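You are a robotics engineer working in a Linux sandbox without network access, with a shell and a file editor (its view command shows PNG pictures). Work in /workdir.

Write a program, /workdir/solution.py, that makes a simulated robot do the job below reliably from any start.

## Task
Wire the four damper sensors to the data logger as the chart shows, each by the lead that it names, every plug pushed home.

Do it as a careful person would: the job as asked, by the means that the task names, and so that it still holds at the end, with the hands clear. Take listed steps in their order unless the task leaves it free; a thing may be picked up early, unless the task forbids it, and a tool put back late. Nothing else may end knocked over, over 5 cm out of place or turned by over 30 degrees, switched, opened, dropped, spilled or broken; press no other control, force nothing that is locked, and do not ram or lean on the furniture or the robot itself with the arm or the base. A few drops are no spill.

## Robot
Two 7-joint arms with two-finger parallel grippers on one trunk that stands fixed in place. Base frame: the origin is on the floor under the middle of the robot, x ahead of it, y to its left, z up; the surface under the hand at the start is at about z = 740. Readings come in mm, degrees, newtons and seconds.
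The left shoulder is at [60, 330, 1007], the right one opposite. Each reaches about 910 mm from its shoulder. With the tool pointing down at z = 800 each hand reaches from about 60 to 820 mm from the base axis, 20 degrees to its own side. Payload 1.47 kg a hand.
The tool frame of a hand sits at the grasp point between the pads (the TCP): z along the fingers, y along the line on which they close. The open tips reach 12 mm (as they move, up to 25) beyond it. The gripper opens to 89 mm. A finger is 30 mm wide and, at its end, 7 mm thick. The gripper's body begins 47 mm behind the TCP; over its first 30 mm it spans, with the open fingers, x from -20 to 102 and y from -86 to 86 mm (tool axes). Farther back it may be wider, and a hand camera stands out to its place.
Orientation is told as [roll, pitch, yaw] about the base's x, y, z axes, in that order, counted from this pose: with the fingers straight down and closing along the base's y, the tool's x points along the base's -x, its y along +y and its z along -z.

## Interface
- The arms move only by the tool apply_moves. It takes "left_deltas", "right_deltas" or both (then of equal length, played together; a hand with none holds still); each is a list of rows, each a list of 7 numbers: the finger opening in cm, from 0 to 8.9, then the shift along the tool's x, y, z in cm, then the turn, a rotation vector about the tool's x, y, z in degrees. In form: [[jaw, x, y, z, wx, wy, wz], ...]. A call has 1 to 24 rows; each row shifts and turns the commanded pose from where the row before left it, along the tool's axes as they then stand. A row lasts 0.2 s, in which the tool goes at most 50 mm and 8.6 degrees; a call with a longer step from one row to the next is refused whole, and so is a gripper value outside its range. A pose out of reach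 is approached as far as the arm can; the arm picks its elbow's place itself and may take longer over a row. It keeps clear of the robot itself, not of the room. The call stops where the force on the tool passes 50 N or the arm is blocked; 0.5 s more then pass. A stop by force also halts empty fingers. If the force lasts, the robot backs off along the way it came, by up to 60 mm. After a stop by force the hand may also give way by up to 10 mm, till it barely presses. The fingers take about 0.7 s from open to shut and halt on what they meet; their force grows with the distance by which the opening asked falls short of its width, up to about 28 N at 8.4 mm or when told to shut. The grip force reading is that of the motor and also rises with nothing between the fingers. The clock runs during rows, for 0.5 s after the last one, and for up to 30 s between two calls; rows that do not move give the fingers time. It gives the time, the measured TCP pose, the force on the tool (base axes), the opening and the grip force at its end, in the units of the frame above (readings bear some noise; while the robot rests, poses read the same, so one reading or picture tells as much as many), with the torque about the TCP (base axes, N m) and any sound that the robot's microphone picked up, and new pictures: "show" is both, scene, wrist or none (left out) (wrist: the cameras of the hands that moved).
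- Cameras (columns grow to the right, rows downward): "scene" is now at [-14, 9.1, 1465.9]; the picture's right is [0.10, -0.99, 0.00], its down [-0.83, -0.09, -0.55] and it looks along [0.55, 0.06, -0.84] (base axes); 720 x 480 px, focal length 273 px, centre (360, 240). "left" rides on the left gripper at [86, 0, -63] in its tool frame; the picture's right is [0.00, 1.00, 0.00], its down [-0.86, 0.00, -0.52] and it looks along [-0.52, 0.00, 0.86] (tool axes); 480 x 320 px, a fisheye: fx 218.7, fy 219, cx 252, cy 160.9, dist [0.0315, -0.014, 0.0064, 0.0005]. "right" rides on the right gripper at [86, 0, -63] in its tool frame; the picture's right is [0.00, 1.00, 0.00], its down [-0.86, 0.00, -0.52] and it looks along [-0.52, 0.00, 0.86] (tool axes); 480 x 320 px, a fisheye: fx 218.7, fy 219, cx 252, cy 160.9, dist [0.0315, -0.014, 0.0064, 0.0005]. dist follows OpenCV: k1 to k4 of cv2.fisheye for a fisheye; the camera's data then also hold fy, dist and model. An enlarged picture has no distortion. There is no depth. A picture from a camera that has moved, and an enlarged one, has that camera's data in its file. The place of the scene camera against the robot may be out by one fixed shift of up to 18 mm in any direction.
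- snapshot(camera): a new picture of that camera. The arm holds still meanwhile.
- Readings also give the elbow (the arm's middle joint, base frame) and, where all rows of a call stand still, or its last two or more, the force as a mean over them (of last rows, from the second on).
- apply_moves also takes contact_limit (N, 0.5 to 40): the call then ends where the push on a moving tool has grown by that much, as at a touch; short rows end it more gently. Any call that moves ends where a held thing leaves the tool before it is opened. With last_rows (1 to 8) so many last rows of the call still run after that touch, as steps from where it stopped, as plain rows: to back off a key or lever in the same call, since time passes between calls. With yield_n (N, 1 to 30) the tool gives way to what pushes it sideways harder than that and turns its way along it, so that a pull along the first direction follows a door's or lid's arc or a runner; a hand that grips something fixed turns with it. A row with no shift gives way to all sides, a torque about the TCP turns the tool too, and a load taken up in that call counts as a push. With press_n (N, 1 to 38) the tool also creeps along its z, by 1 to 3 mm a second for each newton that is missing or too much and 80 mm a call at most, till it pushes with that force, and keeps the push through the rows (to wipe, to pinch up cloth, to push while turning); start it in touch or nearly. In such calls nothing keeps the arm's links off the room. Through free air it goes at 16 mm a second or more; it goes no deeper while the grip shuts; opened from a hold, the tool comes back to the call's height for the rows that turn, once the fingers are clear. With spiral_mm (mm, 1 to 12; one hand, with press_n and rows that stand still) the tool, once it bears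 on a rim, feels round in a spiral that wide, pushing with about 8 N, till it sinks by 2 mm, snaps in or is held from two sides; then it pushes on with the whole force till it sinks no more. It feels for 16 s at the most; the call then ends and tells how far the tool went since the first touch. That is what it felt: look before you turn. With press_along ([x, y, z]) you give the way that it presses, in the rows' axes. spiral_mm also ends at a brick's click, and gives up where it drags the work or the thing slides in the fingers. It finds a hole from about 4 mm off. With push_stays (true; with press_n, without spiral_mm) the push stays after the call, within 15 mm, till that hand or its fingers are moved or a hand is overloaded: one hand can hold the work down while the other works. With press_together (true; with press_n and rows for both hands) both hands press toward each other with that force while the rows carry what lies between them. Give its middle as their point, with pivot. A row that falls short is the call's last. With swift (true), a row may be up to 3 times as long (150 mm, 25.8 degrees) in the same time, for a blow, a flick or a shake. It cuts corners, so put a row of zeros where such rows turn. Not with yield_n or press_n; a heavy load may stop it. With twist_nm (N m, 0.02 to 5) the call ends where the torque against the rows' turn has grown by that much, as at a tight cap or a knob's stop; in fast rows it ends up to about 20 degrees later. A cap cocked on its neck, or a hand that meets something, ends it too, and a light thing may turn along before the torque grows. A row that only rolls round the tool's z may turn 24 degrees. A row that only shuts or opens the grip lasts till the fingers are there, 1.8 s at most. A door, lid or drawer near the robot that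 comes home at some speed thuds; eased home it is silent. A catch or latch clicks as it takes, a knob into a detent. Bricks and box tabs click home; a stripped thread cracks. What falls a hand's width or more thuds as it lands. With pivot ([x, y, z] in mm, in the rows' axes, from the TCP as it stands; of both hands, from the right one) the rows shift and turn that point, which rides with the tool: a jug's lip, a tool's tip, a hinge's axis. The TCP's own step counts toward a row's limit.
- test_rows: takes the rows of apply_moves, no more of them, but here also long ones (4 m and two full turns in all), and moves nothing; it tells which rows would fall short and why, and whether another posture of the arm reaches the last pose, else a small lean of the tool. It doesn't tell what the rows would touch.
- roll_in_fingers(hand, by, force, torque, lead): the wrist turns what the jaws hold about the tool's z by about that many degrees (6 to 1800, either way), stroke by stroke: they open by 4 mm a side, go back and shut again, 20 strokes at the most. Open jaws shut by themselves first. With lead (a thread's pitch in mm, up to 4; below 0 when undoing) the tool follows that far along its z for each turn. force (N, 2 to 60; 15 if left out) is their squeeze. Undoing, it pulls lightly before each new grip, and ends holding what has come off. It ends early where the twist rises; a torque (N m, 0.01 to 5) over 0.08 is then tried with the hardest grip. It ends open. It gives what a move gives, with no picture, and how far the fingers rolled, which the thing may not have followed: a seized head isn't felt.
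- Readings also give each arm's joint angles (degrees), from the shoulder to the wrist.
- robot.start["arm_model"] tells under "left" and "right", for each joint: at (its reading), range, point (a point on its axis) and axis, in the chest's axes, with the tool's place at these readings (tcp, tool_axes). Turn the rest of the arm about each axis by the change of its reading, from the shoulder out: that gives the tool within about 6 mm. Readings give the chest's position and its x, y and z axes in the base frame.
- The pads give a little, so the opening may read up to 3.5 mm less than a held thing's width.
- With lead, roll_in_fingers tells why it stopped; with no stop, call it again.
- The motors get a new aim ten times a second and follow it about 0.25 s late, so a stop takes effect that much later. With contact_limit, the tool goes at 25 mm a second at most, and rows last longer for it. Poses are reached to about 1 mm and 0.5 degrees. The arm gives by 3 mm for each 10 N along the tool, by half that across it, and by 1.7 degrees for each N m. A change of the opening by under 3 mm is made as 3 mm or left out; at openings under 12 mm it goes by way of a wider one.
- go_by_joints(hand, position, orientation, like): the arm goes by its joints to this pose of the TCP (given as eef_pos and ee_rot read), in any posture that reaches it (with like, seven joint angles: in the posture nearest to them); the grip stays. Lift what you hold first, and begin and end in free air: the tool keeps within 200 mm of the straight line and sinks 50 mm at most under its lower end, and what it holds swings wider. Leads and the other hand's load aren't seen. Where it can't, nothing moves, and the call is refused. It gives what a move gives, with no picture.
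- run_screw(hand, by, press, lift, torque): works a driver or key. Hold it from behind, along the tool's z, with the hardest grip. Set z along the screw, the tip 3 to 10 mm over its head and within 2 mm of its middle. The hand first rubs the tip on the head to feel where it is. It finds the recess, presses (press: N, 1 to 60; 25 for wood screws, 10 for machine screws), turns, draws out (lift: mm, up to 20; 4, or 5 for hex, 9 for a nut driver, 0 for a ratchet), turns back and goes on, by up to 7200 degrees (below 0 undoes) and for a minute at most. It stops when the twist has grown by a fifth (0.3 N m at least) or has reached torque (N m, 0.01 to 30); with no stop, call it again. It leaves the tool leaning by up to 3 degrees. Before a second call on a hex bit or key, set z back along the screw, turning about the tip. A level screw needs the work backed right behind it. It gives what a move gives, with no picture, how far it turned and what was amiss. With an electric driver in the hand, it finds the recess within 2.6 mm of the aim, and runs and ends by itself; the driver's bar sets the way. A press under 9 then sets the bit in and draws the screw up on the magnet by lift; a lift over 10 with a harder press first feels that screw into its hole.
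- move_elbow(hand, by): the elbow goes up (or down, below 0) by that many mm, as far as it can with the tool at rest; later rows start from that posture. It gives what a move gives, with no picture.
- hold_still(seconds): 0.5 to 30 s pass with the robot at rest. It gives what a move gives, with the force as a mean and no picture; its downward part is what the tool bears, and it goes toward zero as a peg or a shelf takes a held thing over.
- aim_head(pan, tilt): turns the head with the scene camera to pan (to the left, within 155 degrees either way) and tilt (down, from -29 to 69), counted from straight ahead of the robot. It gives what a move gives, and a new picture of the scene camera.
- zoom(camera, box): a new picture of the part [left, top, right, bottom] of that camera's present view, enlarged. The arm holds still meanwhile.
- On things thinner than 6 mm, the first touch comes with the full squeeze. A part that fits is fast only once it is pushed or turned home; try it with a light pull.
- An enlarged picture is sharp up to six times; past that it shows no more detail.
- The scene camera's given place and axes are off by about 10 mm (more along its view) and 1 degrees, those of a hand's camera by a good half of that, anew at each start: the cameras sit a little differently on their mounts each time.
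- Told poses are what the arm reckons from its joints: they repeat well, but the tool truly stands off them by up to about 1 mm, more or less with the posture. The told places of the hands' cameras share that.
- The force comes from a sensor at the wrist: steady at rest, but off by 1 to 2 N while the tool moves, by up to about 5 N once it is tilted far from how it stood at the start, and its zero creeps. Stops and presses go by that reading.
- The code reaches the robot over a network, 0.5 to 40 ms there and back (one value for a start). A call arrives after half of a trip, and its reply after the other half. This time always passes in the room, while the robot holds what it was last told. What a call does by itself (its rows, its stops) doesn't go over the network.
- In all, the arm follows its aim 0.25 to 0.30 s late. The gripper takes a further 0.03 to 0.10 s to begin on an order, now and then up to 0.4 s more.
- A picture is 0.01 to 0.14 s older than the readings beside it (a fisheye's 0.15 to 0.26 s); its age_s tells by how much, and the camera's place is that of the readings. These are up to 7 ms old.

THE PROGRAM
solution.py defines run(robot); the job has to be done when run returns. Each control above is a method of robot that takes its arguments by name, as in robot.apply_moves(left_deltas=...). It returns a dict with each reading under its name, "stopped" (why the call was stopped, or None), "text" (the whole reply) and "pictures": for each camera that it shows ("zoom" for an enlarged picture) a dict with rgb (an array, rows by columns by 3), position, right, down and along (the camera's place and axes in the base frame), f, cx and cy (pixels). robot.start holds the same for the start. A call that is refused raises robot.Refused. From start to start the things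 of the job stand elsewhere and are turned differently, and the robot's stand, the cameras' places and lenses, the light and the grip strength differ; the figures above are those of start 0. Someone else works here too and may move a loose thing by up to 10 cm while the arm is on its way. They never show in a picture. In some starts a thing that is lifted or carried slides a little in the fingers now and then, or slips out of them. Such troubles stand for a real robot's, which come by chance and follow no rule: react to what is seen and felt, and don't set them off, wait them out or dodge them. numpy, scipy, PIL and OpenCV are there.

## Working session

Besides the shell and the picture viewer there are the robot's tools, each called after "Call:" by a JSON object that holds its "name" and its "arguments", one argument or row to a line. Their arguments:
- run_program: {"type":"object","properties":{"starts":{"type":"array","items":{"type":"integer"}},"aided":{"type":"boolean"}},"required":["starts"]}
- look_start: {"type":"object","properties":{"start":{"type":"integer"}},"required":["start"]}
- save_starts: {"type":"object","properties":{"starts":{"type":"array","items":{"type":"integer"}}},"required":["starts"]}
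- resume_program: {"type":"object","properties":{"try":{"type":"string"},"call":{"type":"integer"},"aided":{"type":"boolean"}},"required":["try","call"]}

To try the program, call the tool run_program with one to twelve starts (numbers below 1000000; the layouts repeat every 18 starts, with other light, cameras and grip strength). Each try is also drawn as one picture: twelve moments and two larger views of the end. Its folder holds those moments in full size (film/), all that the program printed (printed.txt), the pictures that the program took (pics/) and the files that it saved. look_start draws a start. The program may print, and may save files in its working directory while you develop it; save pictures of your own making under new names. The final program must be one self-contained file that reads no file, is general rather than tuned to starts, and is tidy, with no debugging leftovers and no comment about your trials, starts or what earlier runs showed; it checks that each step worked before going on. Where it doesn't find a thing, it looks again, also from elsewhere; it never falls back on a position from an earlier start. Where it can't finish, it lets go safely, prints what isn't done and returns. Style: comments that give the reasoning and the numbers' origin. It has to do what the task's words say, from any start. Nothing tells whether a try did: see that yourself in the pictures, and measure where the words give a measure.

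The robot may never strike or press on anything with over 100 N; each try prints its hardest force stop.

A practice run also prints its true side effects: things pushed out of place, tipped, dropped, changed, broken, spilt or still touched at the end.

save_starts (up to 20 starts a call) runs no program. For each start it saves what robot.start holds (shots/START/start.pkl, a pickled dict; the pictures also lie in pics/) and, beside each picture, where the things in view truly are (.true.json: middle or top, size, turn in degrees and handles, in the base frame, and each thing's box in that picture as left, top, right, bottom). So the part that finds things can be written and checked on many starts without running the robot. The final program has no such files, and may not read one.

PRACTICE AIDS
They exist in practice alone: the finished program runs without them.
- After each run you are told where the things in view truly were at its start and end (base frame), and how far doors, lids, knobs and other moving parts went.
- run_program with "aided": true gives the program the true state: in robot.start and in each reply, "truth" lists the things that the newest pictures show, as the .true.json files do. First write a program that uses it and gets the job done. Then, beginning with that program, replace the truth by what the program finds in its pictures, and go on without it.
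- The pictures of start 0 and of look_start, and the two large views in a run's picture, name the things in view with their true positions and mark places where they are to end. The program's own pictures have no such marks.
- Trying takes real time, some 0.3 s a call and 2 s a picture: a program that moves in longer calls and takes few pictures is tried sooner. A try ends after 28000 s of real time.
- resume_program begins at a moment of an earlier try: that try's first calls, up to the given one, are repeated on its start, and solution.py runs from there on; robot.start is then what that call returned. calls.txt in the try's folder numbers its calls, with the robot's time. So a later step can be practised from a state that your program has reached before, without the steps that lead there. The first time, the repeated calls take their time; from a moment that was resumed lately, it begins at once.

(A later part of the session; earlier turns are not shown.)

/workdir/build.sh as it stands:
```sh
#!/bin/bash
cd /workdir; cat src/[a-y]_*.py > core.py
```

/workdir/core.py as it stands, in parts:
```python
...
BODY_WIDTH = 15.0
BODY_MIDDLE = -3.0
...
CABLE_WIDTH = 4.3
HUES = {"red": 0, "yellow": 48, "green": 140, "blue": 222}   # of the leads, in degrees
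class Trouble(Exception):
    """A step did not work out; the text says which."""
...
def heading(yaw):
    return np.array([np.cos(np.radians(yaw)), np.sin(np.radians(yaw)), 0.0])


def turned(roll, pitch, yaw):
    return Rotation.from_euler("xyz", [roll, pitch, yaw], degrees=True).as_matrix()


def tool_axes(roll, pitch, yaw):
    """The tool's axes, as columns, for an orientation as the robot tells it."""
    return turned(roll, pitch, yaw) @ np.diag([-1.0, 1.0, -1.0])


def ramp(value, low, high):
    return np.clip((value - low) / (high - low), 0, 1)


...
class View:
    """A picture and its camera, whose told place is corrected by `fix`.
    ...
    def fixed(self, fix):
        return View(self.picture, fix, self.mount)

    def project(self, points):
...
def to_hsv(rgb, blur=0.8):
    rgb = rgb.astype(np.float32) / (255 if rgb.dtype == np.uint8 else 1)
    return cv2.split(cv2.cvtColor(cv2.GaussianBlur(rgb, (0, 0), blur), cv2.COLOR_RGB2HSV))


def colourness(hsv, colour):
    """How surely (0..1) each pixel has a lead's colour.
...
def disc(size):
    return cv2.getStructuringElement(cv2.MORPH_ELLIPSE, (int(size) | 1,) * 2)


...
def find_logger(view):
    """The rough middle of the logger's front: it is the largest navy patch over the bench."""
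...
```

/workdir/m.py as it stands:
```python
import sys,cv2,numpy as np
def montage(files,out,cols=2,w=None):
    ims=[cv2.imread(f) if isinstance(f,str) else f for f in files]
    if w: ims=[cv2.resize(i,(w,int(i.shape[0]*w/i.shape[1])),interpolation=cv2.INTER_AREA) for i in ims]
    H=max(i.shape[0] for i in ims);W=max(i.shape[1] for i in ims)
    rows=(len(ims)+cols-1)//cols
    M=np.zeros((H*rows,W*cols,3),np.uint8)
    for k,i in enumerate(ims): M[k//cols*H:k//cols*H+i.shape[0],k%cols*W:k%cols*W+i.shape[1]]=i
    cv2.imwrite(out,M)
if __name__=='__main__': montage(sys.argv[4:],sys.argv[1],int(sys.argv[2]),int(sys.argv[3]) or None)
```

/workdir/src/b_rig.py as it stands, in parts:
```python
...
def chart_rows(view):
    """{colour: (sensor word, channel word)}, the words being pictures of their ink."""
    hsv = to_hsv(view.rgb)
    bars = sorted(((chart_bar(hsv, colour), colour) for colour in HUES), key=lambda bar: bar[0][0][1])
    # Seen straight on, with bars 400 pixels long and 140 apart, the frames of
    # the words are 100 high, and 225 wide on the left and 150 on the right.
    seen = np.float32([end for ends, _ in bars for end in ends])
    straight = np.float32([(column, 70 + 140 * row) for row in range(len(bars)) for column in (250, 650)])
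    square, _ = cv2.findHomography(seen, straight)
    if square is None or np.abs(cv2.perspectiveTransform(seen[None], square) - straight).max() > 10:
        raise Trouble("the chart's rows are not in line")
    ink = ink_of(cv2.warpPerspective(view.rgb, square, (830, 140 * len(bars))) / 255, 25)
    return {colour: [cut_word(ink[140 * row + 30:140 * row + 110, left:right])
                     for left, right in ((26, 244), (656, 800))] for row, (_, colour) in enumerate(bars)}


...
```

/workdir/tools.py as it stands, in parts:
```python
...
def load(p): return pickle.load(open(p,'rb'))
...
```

```bash
cd /workdir; cat > src/c_plug.py <<'E'


# --------------------------------------------------------------------- plugs

def rings(*sections):
    """Points round a plug's axis: (place along it, outline) for each section."""
    return np.array([(s, *point) for s, outline in sections for point in outline])


def circle(radius):
    return [radius * heading(a)[:2] for a in range(0, 360, 18)]


END_FACE = [(y, z) for y in (-5, 5) for z in (-5, 5)]          # the body's edges are bevelled by 2.5
WAIST = [(y * a, z * b) for y, z in END_FACE for a, b in ((1.5, 1), (1, 1.5))]
# The convex parts of a plug, each with what it looks like.
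PLUG_PARTS = [
    ("coloured", rings((-32, circle(CABLE_WIDTH / 2)), (-27, circle(CABLE_WIDTH / 2)))),
    ("black", rings((-27, circle(3.0)), (-15, circle(4.75)))),
    ("coloured", rings((-15, END_FACE), (-12.5, WAIST), (6.5, WAIST), (9, END_FACE))),
    ("metal", rings((9, circle(6.5)), (17, circle(6.5)))),
]


class Plug:
    """A plug's pose: its middle, and its axes (x toward the pin, z up) as columns."""

    def __init__(self, colour, middle, axes):
        self.colour, self.middle, self.axes = colour, middle, axes

    def at(self, s):
        return self.middle + s * self.axes[:, 0]

    @property
    def yaw(self):
        return np.degrees(np.arctan2(self.axes[1, 0], self.axes[0, 0]))

    @property
    def pitch(self):
        """Positive when the pin points down."""
        return -np.degrees(np.arcsin(self.axes[2, 0]))

    def moved(self, change):
        """Shifted and turned about its body's middle, along its own axes."""
        axes = self.axes @ turned(*change[3:])
        return Plug(self.colour, self.at(BODY_MIDDLE) + self.axes @ change[:3] - BODY_MIDDLE * axes[:, 0], axes)


class Outline:
    """Tells how well a plug in a given pose covers its colours in one view."""

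    def __init__(self, view, plug, margin):
        self.view = view
        scale = view.focal[0] / np.linalg.norm(plug.middle - view.eye)
        ends = view.project([plug.at(-32), plug.at(17)])
        reach = (margin + BODY_WIDTH / 2) * scale
        size = np.array(view.rgb.shape[1::-1])
        self.corner = np.clip(ends.min(axis=0) - reach, 0, size - 2).astype(int)
        right, bottom = np.clip(ends.max(axis=0) + reach, self.corner + 2, size).astype(int)
        hsv = to_hsv(view.rgb[self.corner[1]:bottom, self.corner[0]:right])
        coloured = colourness(hsv, plug.colour)
        black = ramp(hsv[2], 0.34, 0.22) * (1 - coloured)
        self.gains = {"coloured": 2 * coloured - 1, "black": black - 0.5}
        self.area = 24 * BODY_WIDTH * scale ** 2      # of the body, in pixels

    def draw(self, plug):
        """A mask for each look; the parts nearer to the camera are drawn over the others."""
        names = {"coloured": 1, "black": 2, "metal": 3}
        canvas = np.zeros(self.gains["black"].shape, np.uint8)
        eye = (self.view.eye - plug.middle) @ plug.axes[:, 0]
        for look, points in sorted(PLUG_PARTS, key=lambda part: -np.abs(np.clip(eye, *part[1][[0, -1], 0]) - eye)):
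            uv = self.view.project(plug.middle + points @ plug.axes.T) - self.corner - 0.5
            cv2.fillConvexPoly(canvas, cv2.convexHull(np.int32(np.round(16 * uv))), names[look], shift=4)
        return {look: np.uint8(canvas == names[look]) for look in self.gains}

    def match(self, plug):
        """About 1 for a plug that is seen whole, 0 or less for none."""
        return sum(cv2.mean(self.gains[look], mask)[0] * cv2.countNonZero(mask)
                   for look, mask in self.draw(plug).items()) / self.area


def fit_plug(views, plug, spread):
    """The pose that matches the views best, and how well.

    `spread` tells how far the true pose may be from `plug`: along its x, y
    and z and about them.  A slight pull toward `plug` settles what the
    pictures leave open.
    """
    spread = np.array(spread, float)
    outlines = [Outline(view, plug, 6 + 1.5 * spread[:3].max()) for view in views]

    def cost(change):
        moved = plug.moved(change * spread)
        return 0.002 * change @ change - np.mean([outline.match(moved) for outline in outlines])

    change = np.zeros(6)
    for stride in (0.6, 0.25, 0.1):                 # the simplex is renewed, as it stalls in long valleys
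        result = minimize(cost, change, method="Nelder-Mead", options=dict(
            initial_simplex=change + stride * np.vstack([np.zeros(6), np.eye(6)]), xatol=0.01, fatol=2e-4, maxfev=300))
        change = result.x
    return plug.moved(change * spread), -result.fun


def finger_corners(view):
    """The outer corners of the two fingertips, black against the bench, in an enlarged picture."""
    value = to_hsv(view.rgb)[2]
    middle = value.shape[1] // 2
    level = (np.percentile(value, 5) + np.median(value)) / 2
    count, labels, stats, centres = cv2.connectedComponentsWithStats(
        cv2.morphologyEx(np.uint8(value < level), cv2.MORPH_OPEN, disc(5)))
    corners = []
    for side in (-1, 1):
        fingers = [k for k in range(1, count) if side * (centres[k, 0] - middle) > 0 and labels[-1].__contains__(k)]
        if not fingers:
            raise Trouble("a finger is not in sight")
        finger = labels == max(fingers, key=lambda k: stats[k, cv2.CC_STAT_AREA])
        top = np.argmax(finger.any(axis=1))
        # The outer edge is straight for 9 mm (45 pixels) and the end for 4.5 mm (25 pixels).
        rows = np.arange(top + 6, top + 30)
        edge = np.polyfit(rows, [np.flatnonzero(finger[row])[-(side > 0)] + (side > 0) - 0.0 for row in rows], 1)
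        columns = int(np.polyval(edge, top)) - side * np.arange(5, 17)
        row = np.argmax(finger[:, columns], axis=0).mean()
        corners.append((np.polyval(edge, row - 0.5), row))
    return np.array(corners)
E
./build.sh; cat > t4.py <<'E'
from core import *
from m import montage
import pickle,time,glob
np.set_printoptions(precision=2,suppress=True,linewidth=170)
def LH(f,h='left',fix=np.zeros(6)):
    pic,o,T=pickle.load(open(f,'rb'))
    R=tool_axes(*o[h+'_ee_rot']); return View(pic,fix,R),np.array(o[h+'_eef_pos']),R,o,T
def overlay(v,p):
    im=v.rgb[...,::-1].copy(); o=Outline(v,p,100)
    for k,m in o.draw(p).items():
        c,_=cv2.findContours(m,cv2.RETR_LIST,cv2.CHAIN_APPROX_NONE,offset=tuple(int(x) for x in o.corner)); cv2.drawContours(im,c,-1,(255,255,255) if k=='black' else (0,255,255),1)
    cv2.circle(im,tuple(int(x) for x in v.project(p.at(27))),3,(255,0,255),-1)
    return im
if __name__=='__main__':
    v,p,R,o,T=LH('runs/004_start1/017_plug.pkl')
    print(v.picture['right'].tolist(),v.focal,v.centre,o['left_gripper_width'])
    c=np.array([[87.5,247.5],[358,251]])  # by eye
    print(finger_corners(v))
    w=o['left_gripper_width']; P=np.array([p+R@[15,s*(w/2+7),25.0] for s in (-1,1)])
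    c=finger_corners(v)
    r=least_squares(lambda f:np.r_[(v.fixed(f).project(P)-c).ravel()/.5,f/[6,6,6,.6,.6,.6]],np.zeros(6)); fix=r.x; print(fix,r.fun)
    out=[]; vs=[]
    for n in ('017','019','021','023'):
        v,p,R,o,T=LH(f'runs/004_start1/{n}_plug.pkl',fix=fix); vs.append(v)
        t=time.time(); q,s=fit_plug([v],Plug('red',np.array([403,182,747.5]),turned(0,0,90)),[4,4,2,5,5,10]); print(n,q.middle,q.yaw,q.pitch,s,time.time()-t); out.append(overlay(v,q))
    for pair in ((0,1),(1,2),(0,2),(2,3),(0,1,2,3)):
        q,s=fit_plug([vs[i] for i in pair],Plug('red',np.array([403,182,747.5]),turned(0,0,90)),[4,4,4,8,8,10]); print(pair,q.middle,q.yaw,q.pitch,s)
    print([t for t in T if t['name']=='red plug'][0])
    for f in sorted(glob.glob('runs/008_start1/*hand.pkl')+glob.glob('runs/009_start1/*hand.pkl')):
        v,p,R,o,T=LH(f,fix=fix)
        A=R@np.diag([-1,1,-1.])
        t=time.time(); q,s=fit_plug([v],Plug('red',p+R@[-3,0,19.2],A),[3,.5,3,1,8,1])
        print(f,R.T@(q.middle-p),'tip',R.T@(q.at(27)-p),Rotation.from_matrix(A.T@q.axes).as_euler('xyz',degrees=True),round(s,2),'world',q.middle,[t['centre'] for t in T or [] if t['name']=='red plug'][:1],round(time.time()-t,1)); out.append(overlay(v,q))
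    montage(out,'v/a.png',4)
E
python t4.py
```

```text
[-1.0, -0.0023, 0.0048] [686.5 686.5] [243.6 167.6] 28.0
[[-42.88 120.67]
 [358.43 250.  ]]
[-31.39   8.2   30.24   9.77  -0.1  -14.4 ] [ -0.89   3.17   0.89  -3.13  -5.23   1.37   5.04  16.28  -0.17 -24.  ]
017 [396.59 194.8  735.97] 97.99894368918834 14.46530356382609 0.2893414054380101 0.14748311042785645
019 [403.83 174.35 747.82] 96.18772829979889 0.14433022140108256 -0.008353293214124369 0.09232401847839355
021 [386.7  177.88 746.78] 104.98549753712983 0.3085108735833301 -0.03733225034095045 0.2039048671722412
023 [396.24 180.4  747.84] 95.20707673325546 0.09824634657997518 -0.006225666453415558 0.10519003868103027
(0, 1) [394.84 178.59 754.09] 95.32461759283939 -26.08056100008787 -0.24859632101031118
(1, 2) [387.91 171.6  747.69] 100.16590406675043 -0.06582851109111021 -0.042574596484761466
(0, 2) [371.03 169.08 747.82] 109.93976307514474 -0.47761036670673357 -0.14795779667721887
(2, 3) [386.93 177.49 747.2 ] 104.96138921781761 0.6516052460552164 -0.03670243988360764
(0, 1, 2, 3) [370.52 170.58 747.77] 110.29306650966628 0.2644384319822255 -0.14757729659183122Traceback (most recent call last):
  File "/workdir/t4.py", line 28, in <module>
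    print([t for t in T if t['name']=='red plug'][0])
                      ^
TypeError: 'NoneType' object is not iterable
```

View /workdir/v/a.png

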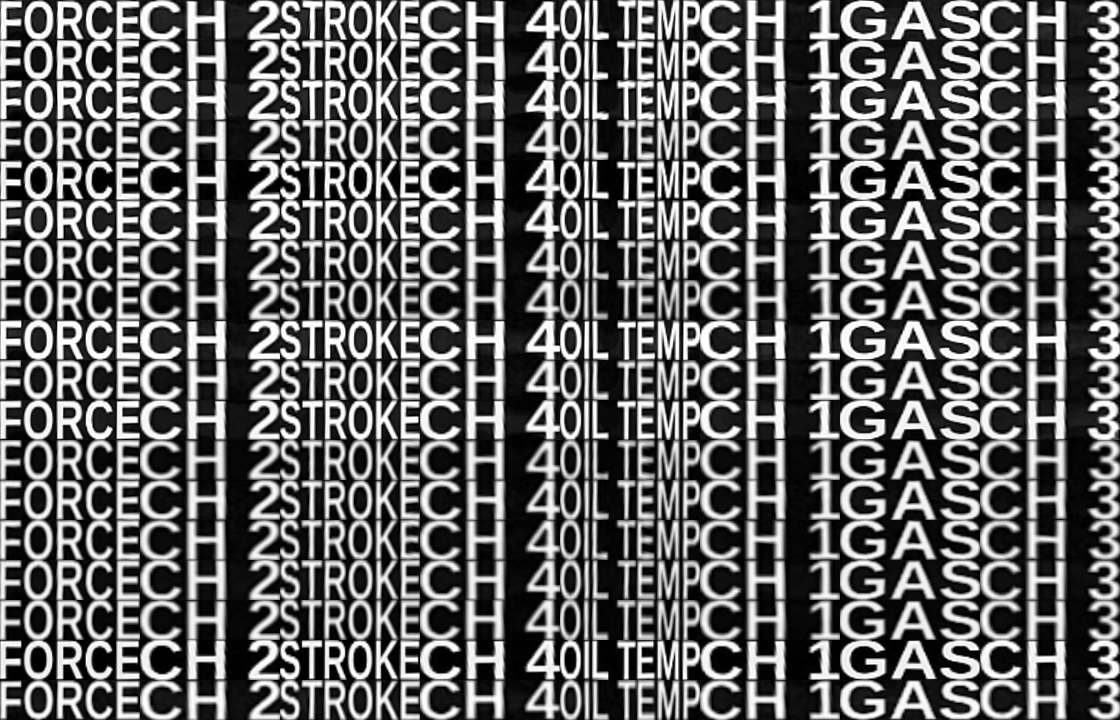

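```bash
cd /workdir; python - <<'E'
s=open('src/c_plug.py').read()
s=s.replace("""    value = to_hsv(view.rgb)[2]
    middle""","""    hsv = to_hsv(view.rgb)
    value = hsv[2] + sum(colourness(hsv, colour) for colour in HUES)    # a dark lead is no finger
    middle""")
s=s.replace("labels[-1].__contains__(k)","k in labels[-1]").replace(" - 0.0 for"," for")
open('src/c_plug.py','w').write(s)
E
./build.sh; sed -i "s/^    print(\[t for t in T if.*//" t4.py; python t4.py
```

```text
[-1.0, -0.0023, 0.0048] [686.5 686.5] [243.6 167.6] 28.0
[[ 85.87 247.  ]
 [358.31 250.  ]]
[-4.95  2.6   2.2   0.33 -0.05 -0.51] [ 0.03  0.18 -0.02 -0.17 -0.83  0.43  0.37  0.55 -0.08 -0.86]
017 [402.02 181.23 747.13] 88.41086844188486 0.5797383732448257 1.0545406706319571 0.09652400016784668
019 [402.15 183.85 745.54] 88.77178675319516 -1.5605924717604855 1.6740727458846942 0.1124417781829834
021 [402.74 182.97 744.52] 87.51926365826345 -0.16718695463123018 1.3001741463586174 0.11253499984741211
023 [405.77 183.72 744.26] 88.0086707166164 0.007580852804595457 1.4472147153225927 0.11094379425048828
(0, 1) [402.01 183.73 743.59] 89.14035997802468 -0.49196197666485164 1.3569195510233727
(1, 2) [402.3  183.74 745.52] 88.42738764721315 -1.037767948533486 1.4529195180300427
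(0, 2) [402.47 183.05 744.97] 87.88437699248401 -1.507735140913655 1.186278705138191
(2, 3) [406.57 181.86 737.25] 87.33045716945261 2.0841608834166157 1.1941601874138057
(0, 1, 2, 3) [402.66 183.52 744.39] 87.8590293527761 0.5652340742559334 1.1608383757123844
runs/008_start1/002_hand.pkl [-4.99 -0.43 22.13] tip [-31.98  -0.03  22.03] [ 0.52 -0.2   0.85] 0.86 world [402.66 183.98 744.49] [[403.0, 182.0, 748.0]] 0.1
runs/008_start1/003_hand.pkl [-5.75 -0.59 22.69] tip [-32.74  -0.25  22.44] [ 0.8  -0.54  0.73] 0.93 world [403.59 184.75 787.68] [[403.0, 182.0, 792.0]] 0.1
runs/008_start1/004_hand.pkl [-4.61  0.21 22.11] tip [-31.6    0.41  21.78] [-0.03 -0.69  0.44] 0.95 world [514.32 279.13 776.81] [[513.0, 279.0, 780.0]] 0.1
runs/008_start1/005_hand.pkl [-4.65  0.19 21.82] tip [-31.64   0.38  21.08] [ 0.17 -1.56  0.4 ] 0.88 world [525.87 279.31 777.07] [[524.0, 279.0, 780.0]] 0.1
runs/008_start1/006_hand.pkl [-4.46  0.08 21.59] tip [-31.46   0.07  21.15] [ 0.68 -0.95 -0.02] 0.93 world [534.18 279.27 775.08] [[533.0, 280.0, 778.0]] 0.1
runs/009_start1/001_hand.pkl [-5.04  0.06 22.73] tip [-32.04   0.18  22.4 ] [ 0.26 -0.7   0.24] 0.88 world [532.16 279.18 782.05] [[530.0, 279.0, 786.0]] 0.1
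runs/009_start1/002_hand.pkl [-4.37  0.04 21.96] tip [-31.3    0.16  20.02] [ 0.58 -4.12  0.25] 0.9 world [544.41 279.81 781.17] [[543.0, 280.0, 785.0]] 0.1
runs/009_start1/003_hand.pkl [-3.87 -0.   21.68] tip [-30.8    0.25  19.77] [ 0.77 -4.06  0.54] 0.95 world [531.09 279.6  783.11] [[530.0, 280.0, 786.0]] 0.1
```

View /workdir/v/a.png

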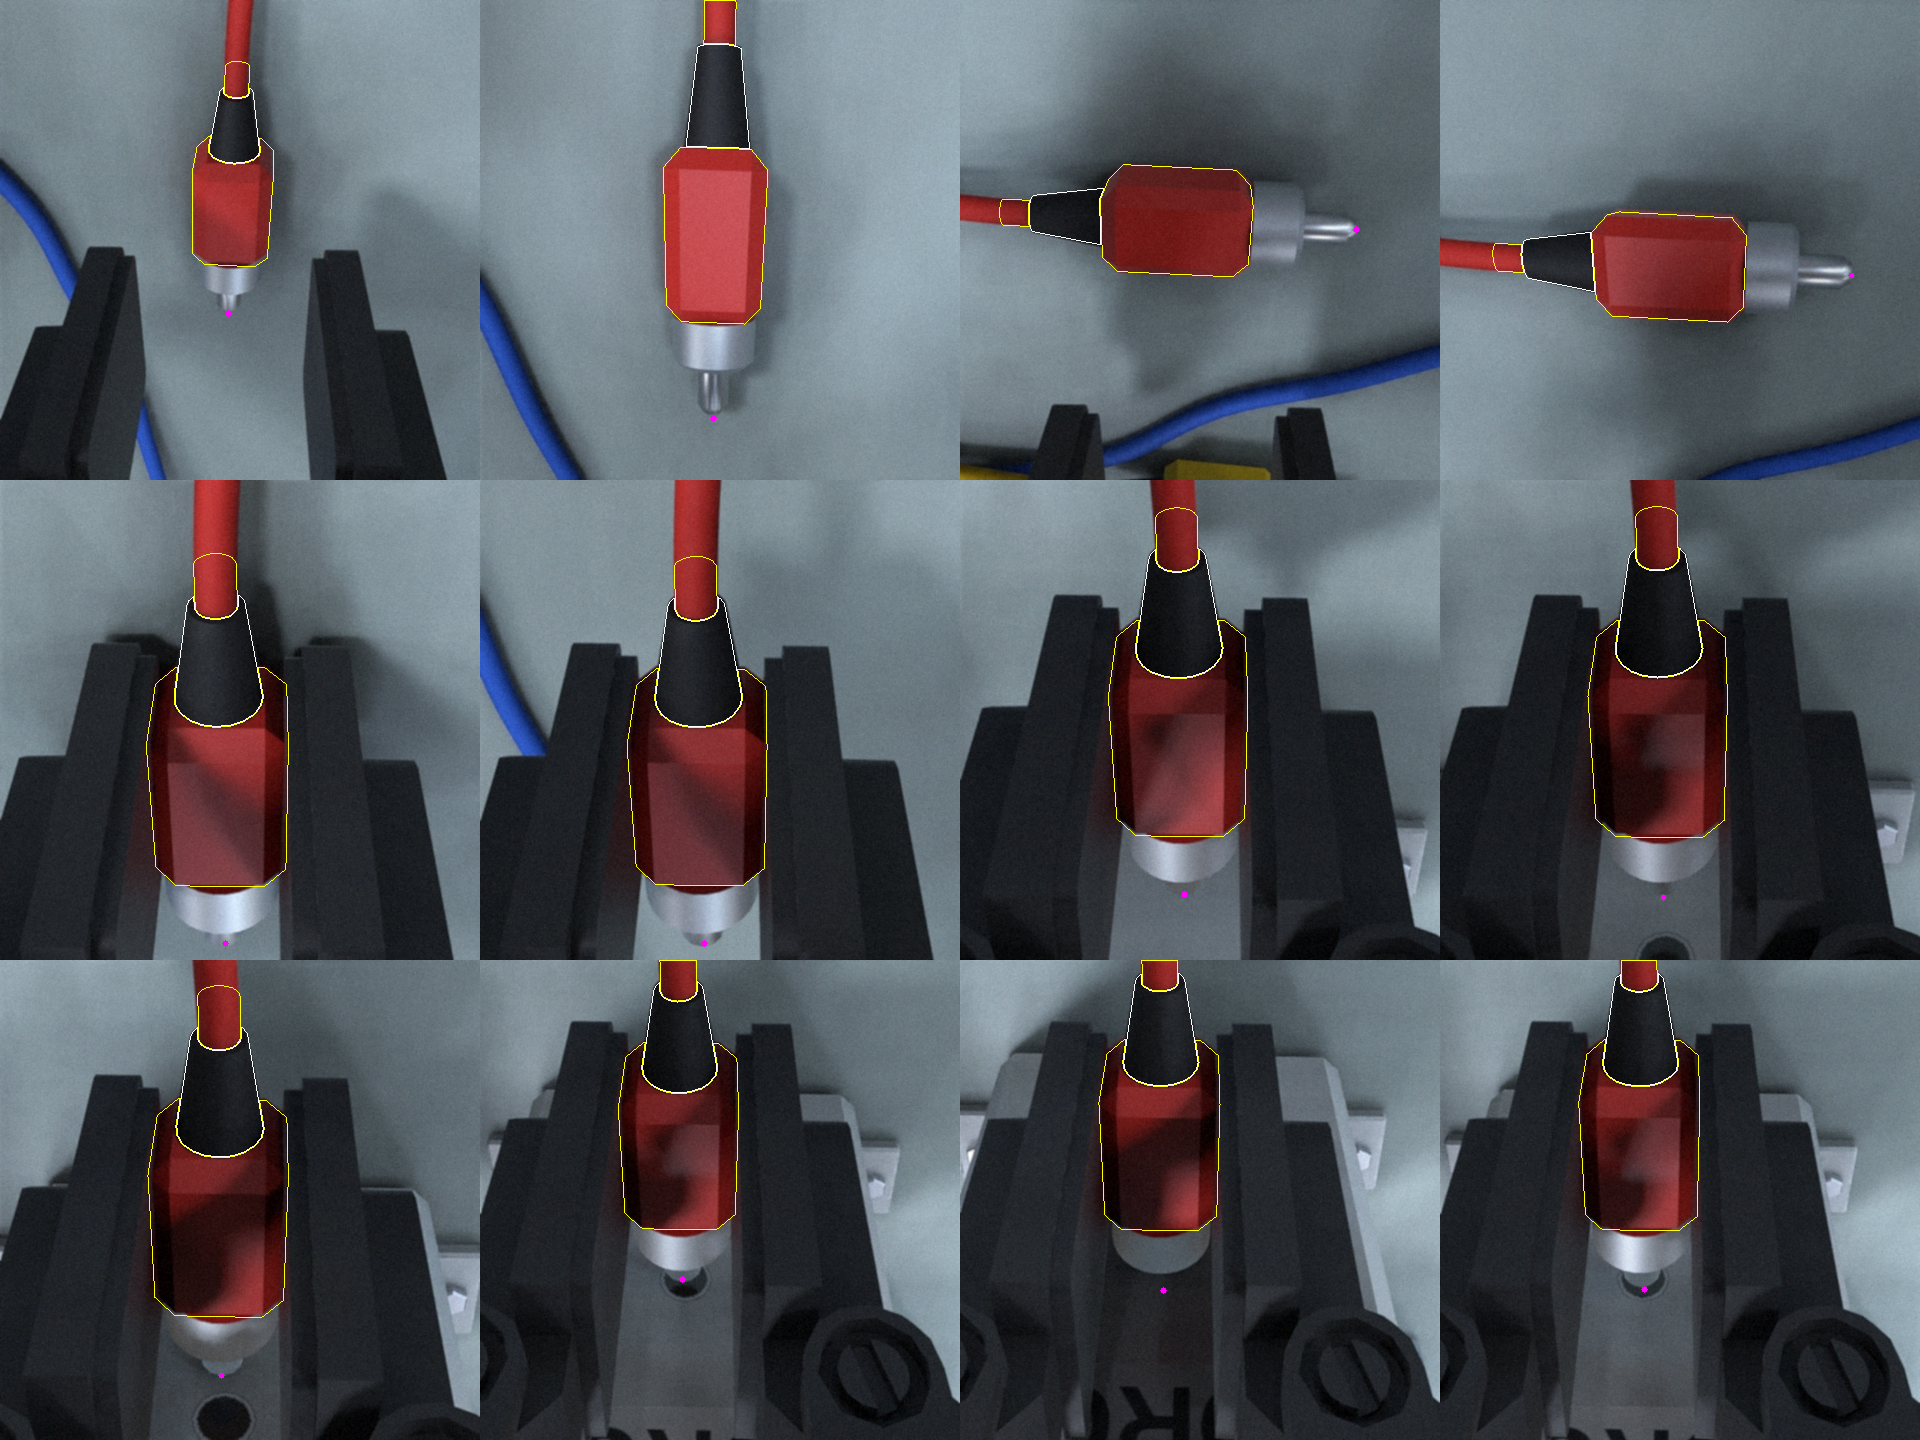

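```bash
cd /workdir; cat > t5.py <<'E'
from core import *
import pickle
np.set_printoptions(precision=2,suppress=True,linewidth=170)
def wb(rgb):
    h,s,v=to_hsv(rgb); m=(s<.35)&(v>.3)
    g=np.median(rgb[m],axis=0); return np.float32(rgb/255*g.mean()/g),g
for s in range(18):
    pic,o,T=pickle.load(open(f'sv/{s}/002_over.pkl','rb')); v=View(pic)
    g=find_logger(v)
    row=[]
    for rgb in (v.rgb,wb(v.rgb)[0]):
        H,S,V=to_hsv(rgb)
        u,w=v.project(g+[20,0,10]).astype(int)
        nav=np.zeros(H.shape,bool); nav[w-25:w+20,u-60:u+60]=True; nav&=(S>.3)&(abs(H-222)<25); nav=cv2.erode(np.uint8(nav),disc(3))>0
        b=cv2.morphologyEx(np.uint8((abs(H-222)<25)&(S>.45)),cv2.MORPH_OPEN,disc(7)); b[:w+45]=0; b[400:]=0; b=cv2.erode(b,disc(3))>0
        f=lambda m:np.r_[np.percentile(S[m],[5,50,95]),np.percentile((S*V)[m],[5,50,95]),np.median(H[m])] if m.any() else None
        row+= [f(nav),f(b)]
    print(s,wb(v.rgb)[1],'\n   raw navy',row[0],'plug',row[1],'\n   wb  navy',row[2],'plug',row[3])
E
python t5.py
```

```text
0 [134. 153. 153.] 
   raw navy [  0.42   0.54   0.63   0.12   0.15   0.21 218.39] plug [  0.63   0.68   0.79   0.26   0.46   0.52 222.18] 
   wb  navy [  0.34   0.48   0.6    0.11   0.12   0.18 223.11] plug [  0.58   0.64   0.76   0.25   0.42   0.46 225.18]
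1 [159. 180. 188.] 
   raw navy [  0.41   0.57   0.6    0.16   0.18   0.26 220.04] plug [  0.68   0.73   0.8    0.3    0.58   0.69 222.81] 
   wb  navy [  0.33   0.5    0.52   0.13   0.14   0.19 222.67] plug [  0.64   0.69   0.77   0.3    0.51   0.61 224.  ]
2 [132. 148. 157.] 
   raw navy [  0.47   0.54   0.59   0.13   0.17   0.22 221.33] plug [  0.63   0.75   0.81   0.28   0.51   0.59 223.34] 
   wb  navy [  0.37   0.46   0.51   0.1    0.13   0.17 223.67] plug [  0.56   0.7    0.77   0.26   0.44   0.51 223.89]
3 [129. 155. 168.] 
   raw navy [  0.47   0.59   0.65   0.15   0.19   0.26 219.46] plug [  0.66   0.75   0.81   0.27   0.58   0.65 223.18] 
   wb  navy [  0.34   0.48   0.55   0.11   0.13   0.17 222.46] plug [  0.61   0.68   0.75   0.27   0.47   0.53 224.66]
4 [168. 193. 201.] 
   raw navy [  0.46   0.56   0.6    0.18   0.2    0.29 219.71] plug [  0.52   0.57   0.8    0.16   0.21   0.65 225.13] 
   wb  navy [  0.35   0.48   0.52   0.14   0.16   0.22 223.42] plug [  0.48   0.61   0.78   0.14   0.4    0.56 225.09]
5 [141. 157. 165.] 
   raw navy [  0.4    0.55   0.59   0.13   0.15   0.22 221.85] plug [  0.62   0.72   0.77   0.26   0.5    0.61 223.93] 
   wb  navy [  0.32   0.48   0.52   0.1    0.12   0.17 224.11] plug [  0.57   0.68   0.74   0.23   0.45   0.53 224.83]
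6 [152. 169. 174.] 
   raw navy [  0.44   0.52   0.55   0.11   0.14   0.2  219.06] plug [  0.63   0.72   0.78   0.31   0.54   0.63 223.16] 
   wb  navy [  0.39   0.46   0.48   0.09   0.11   0.16 222.36] plug [  0.59   0.68   0.75   0.3    0.49   0.57 224.22]
7 [133. 152. 160.] 
   raw navy [  0.42   0.55   0.6    0.11   0.13   0.21 220.59] plug [  0.63   0.65   0.7    0.42   0.53   0.55 224.27] 
   wb  navy [  0.32   0.47   0.52   0.08   0.1    0.15 223.61] plug [  0.56   0.58   0.64   0.39   0.44   0.45 226.87]
8 [131. 148. 154.] 
   raw navy [  0.41   0.54   0.62   0.12   0.16   0.21 220.63] plug [  0.59   0.65   0.79   0.29   0.48   0.5  223.51] 
   wb  navy [  0.32   0.5    0.55   0.1    0.12   0.16 223.13] plug [  0.53   0.59   0.75   0.28   0.41   0.43 225.91]
9 [138. 154. 159.] 
   raw navy [  0.37   0.53   0.58   0.12   0.13   0.21 220.66] plug [  0.51   0.7    0.78   0.14   0.46   0.58 223.77] 
   wb  navy [  0.33   0.47   0.52   0.1    0.11   0.16 223.3 ] plug [  0.6    0.67   0.75   0.24   0.45   0.51 225.13]
10 [136. 160. 171.] 
   raw navy [  0.45   0.55   0.62   0.15   0.21   0.25 220.78] plug [  0.65   0.74   0.8    0.29   0.54   0.63 223.29] 
   wb  navy [  0.32   0.44   0.52   0.11   0.14   0.18 225.86] plug [  0.56   0.68   0.75   0.28   0.45   0.52 224.69]
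11 [158. 183. 197.] 
   raw navy [  0.45   0.54   0.59   0.15   0.22   0.28 221.41] plug None 
   wb  navy [  0.34   0.44   0.5    0.12   0.15   0.2  225.33] plug None
12 [145. 168. 185.] 
   raw navy [  0.45   0.55   0.62   0.14   0.17   0.27 221.4 ] plug [  0.59   0.75   0.81   0.25   0.53   0.64 223.68] 
   wb  navy [  0.32   0.47   0.51   0.11   0.12   0.18 223.61] plug [  0.48   0.7    0.76   0.23   0.42   0.53 224.07]
13 [140. 166. 179.] 
   raw navy [  0.44   0.55   0.6    0.13   0.21   0.26 220.37] plug [  0.67   0.76   0.8    0.29   0.58   0.68 222.6 ] 
   wb  navy [  0.32   0.45   0.49   0.09   0.12   0.18 224.49] plug [  0.64   0.7    0.74   0.3    0.5    0.56 223.5 ]
14 [159. 178. 189.] 
   raw navy [  0.42   0.52   0.56   0.15   0.18   0.26 221.29] plug [  0.56   0.71   0.79   0.32   0.56   0.67 223.47] 
   wb  navy [  0.34   0.45   0.48   0.12   0.14   0.2  223.37] plug [  0.51   0.66   0.75   0.32   0.47   0.57 224.3 ]
15 [134. 159. 176.] 
   raw navy [  0.46   0.57   0.63   0.16   0.22   0.24 221.3 ] plug [  0.66   0.75   0.81   0.29   0.55   0.65 223.94] 
   wb  navy [  0.33   0.46   0.52   0.11   0.14   0.16 224.83] plug [  0.63   0.67   0.75   0.27   0.47   0.52 224.77]
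16 [173. 191. 202.] 
   raw navy [  0.36   0.52   0.56   0.17   0.23   0.26 223.15] plug [  0.62   0.71   0.77   0.35   0.61   0.7  223.92] 
   wb  navy [  0.33   0.46   0.49   0.13   0.14   0.2  222.41] plug [  0.57   0.66   0.73   0.31   0.54   0.61 224.58]
17 [142. 157. 164.] 
   raw navy [  0.37   0.56   0.6    0.13   0.14   0.21 220.68] plug [  0.52   0.57   0.77   0.13   0.17   0.56 226.63] 
   wb  navy [  0.33   0.5    0.53   0.11   0.12   0.16 222.15] plug [  0.47   0.53   0.75   0.12   0.15   0.5  227.94]
```

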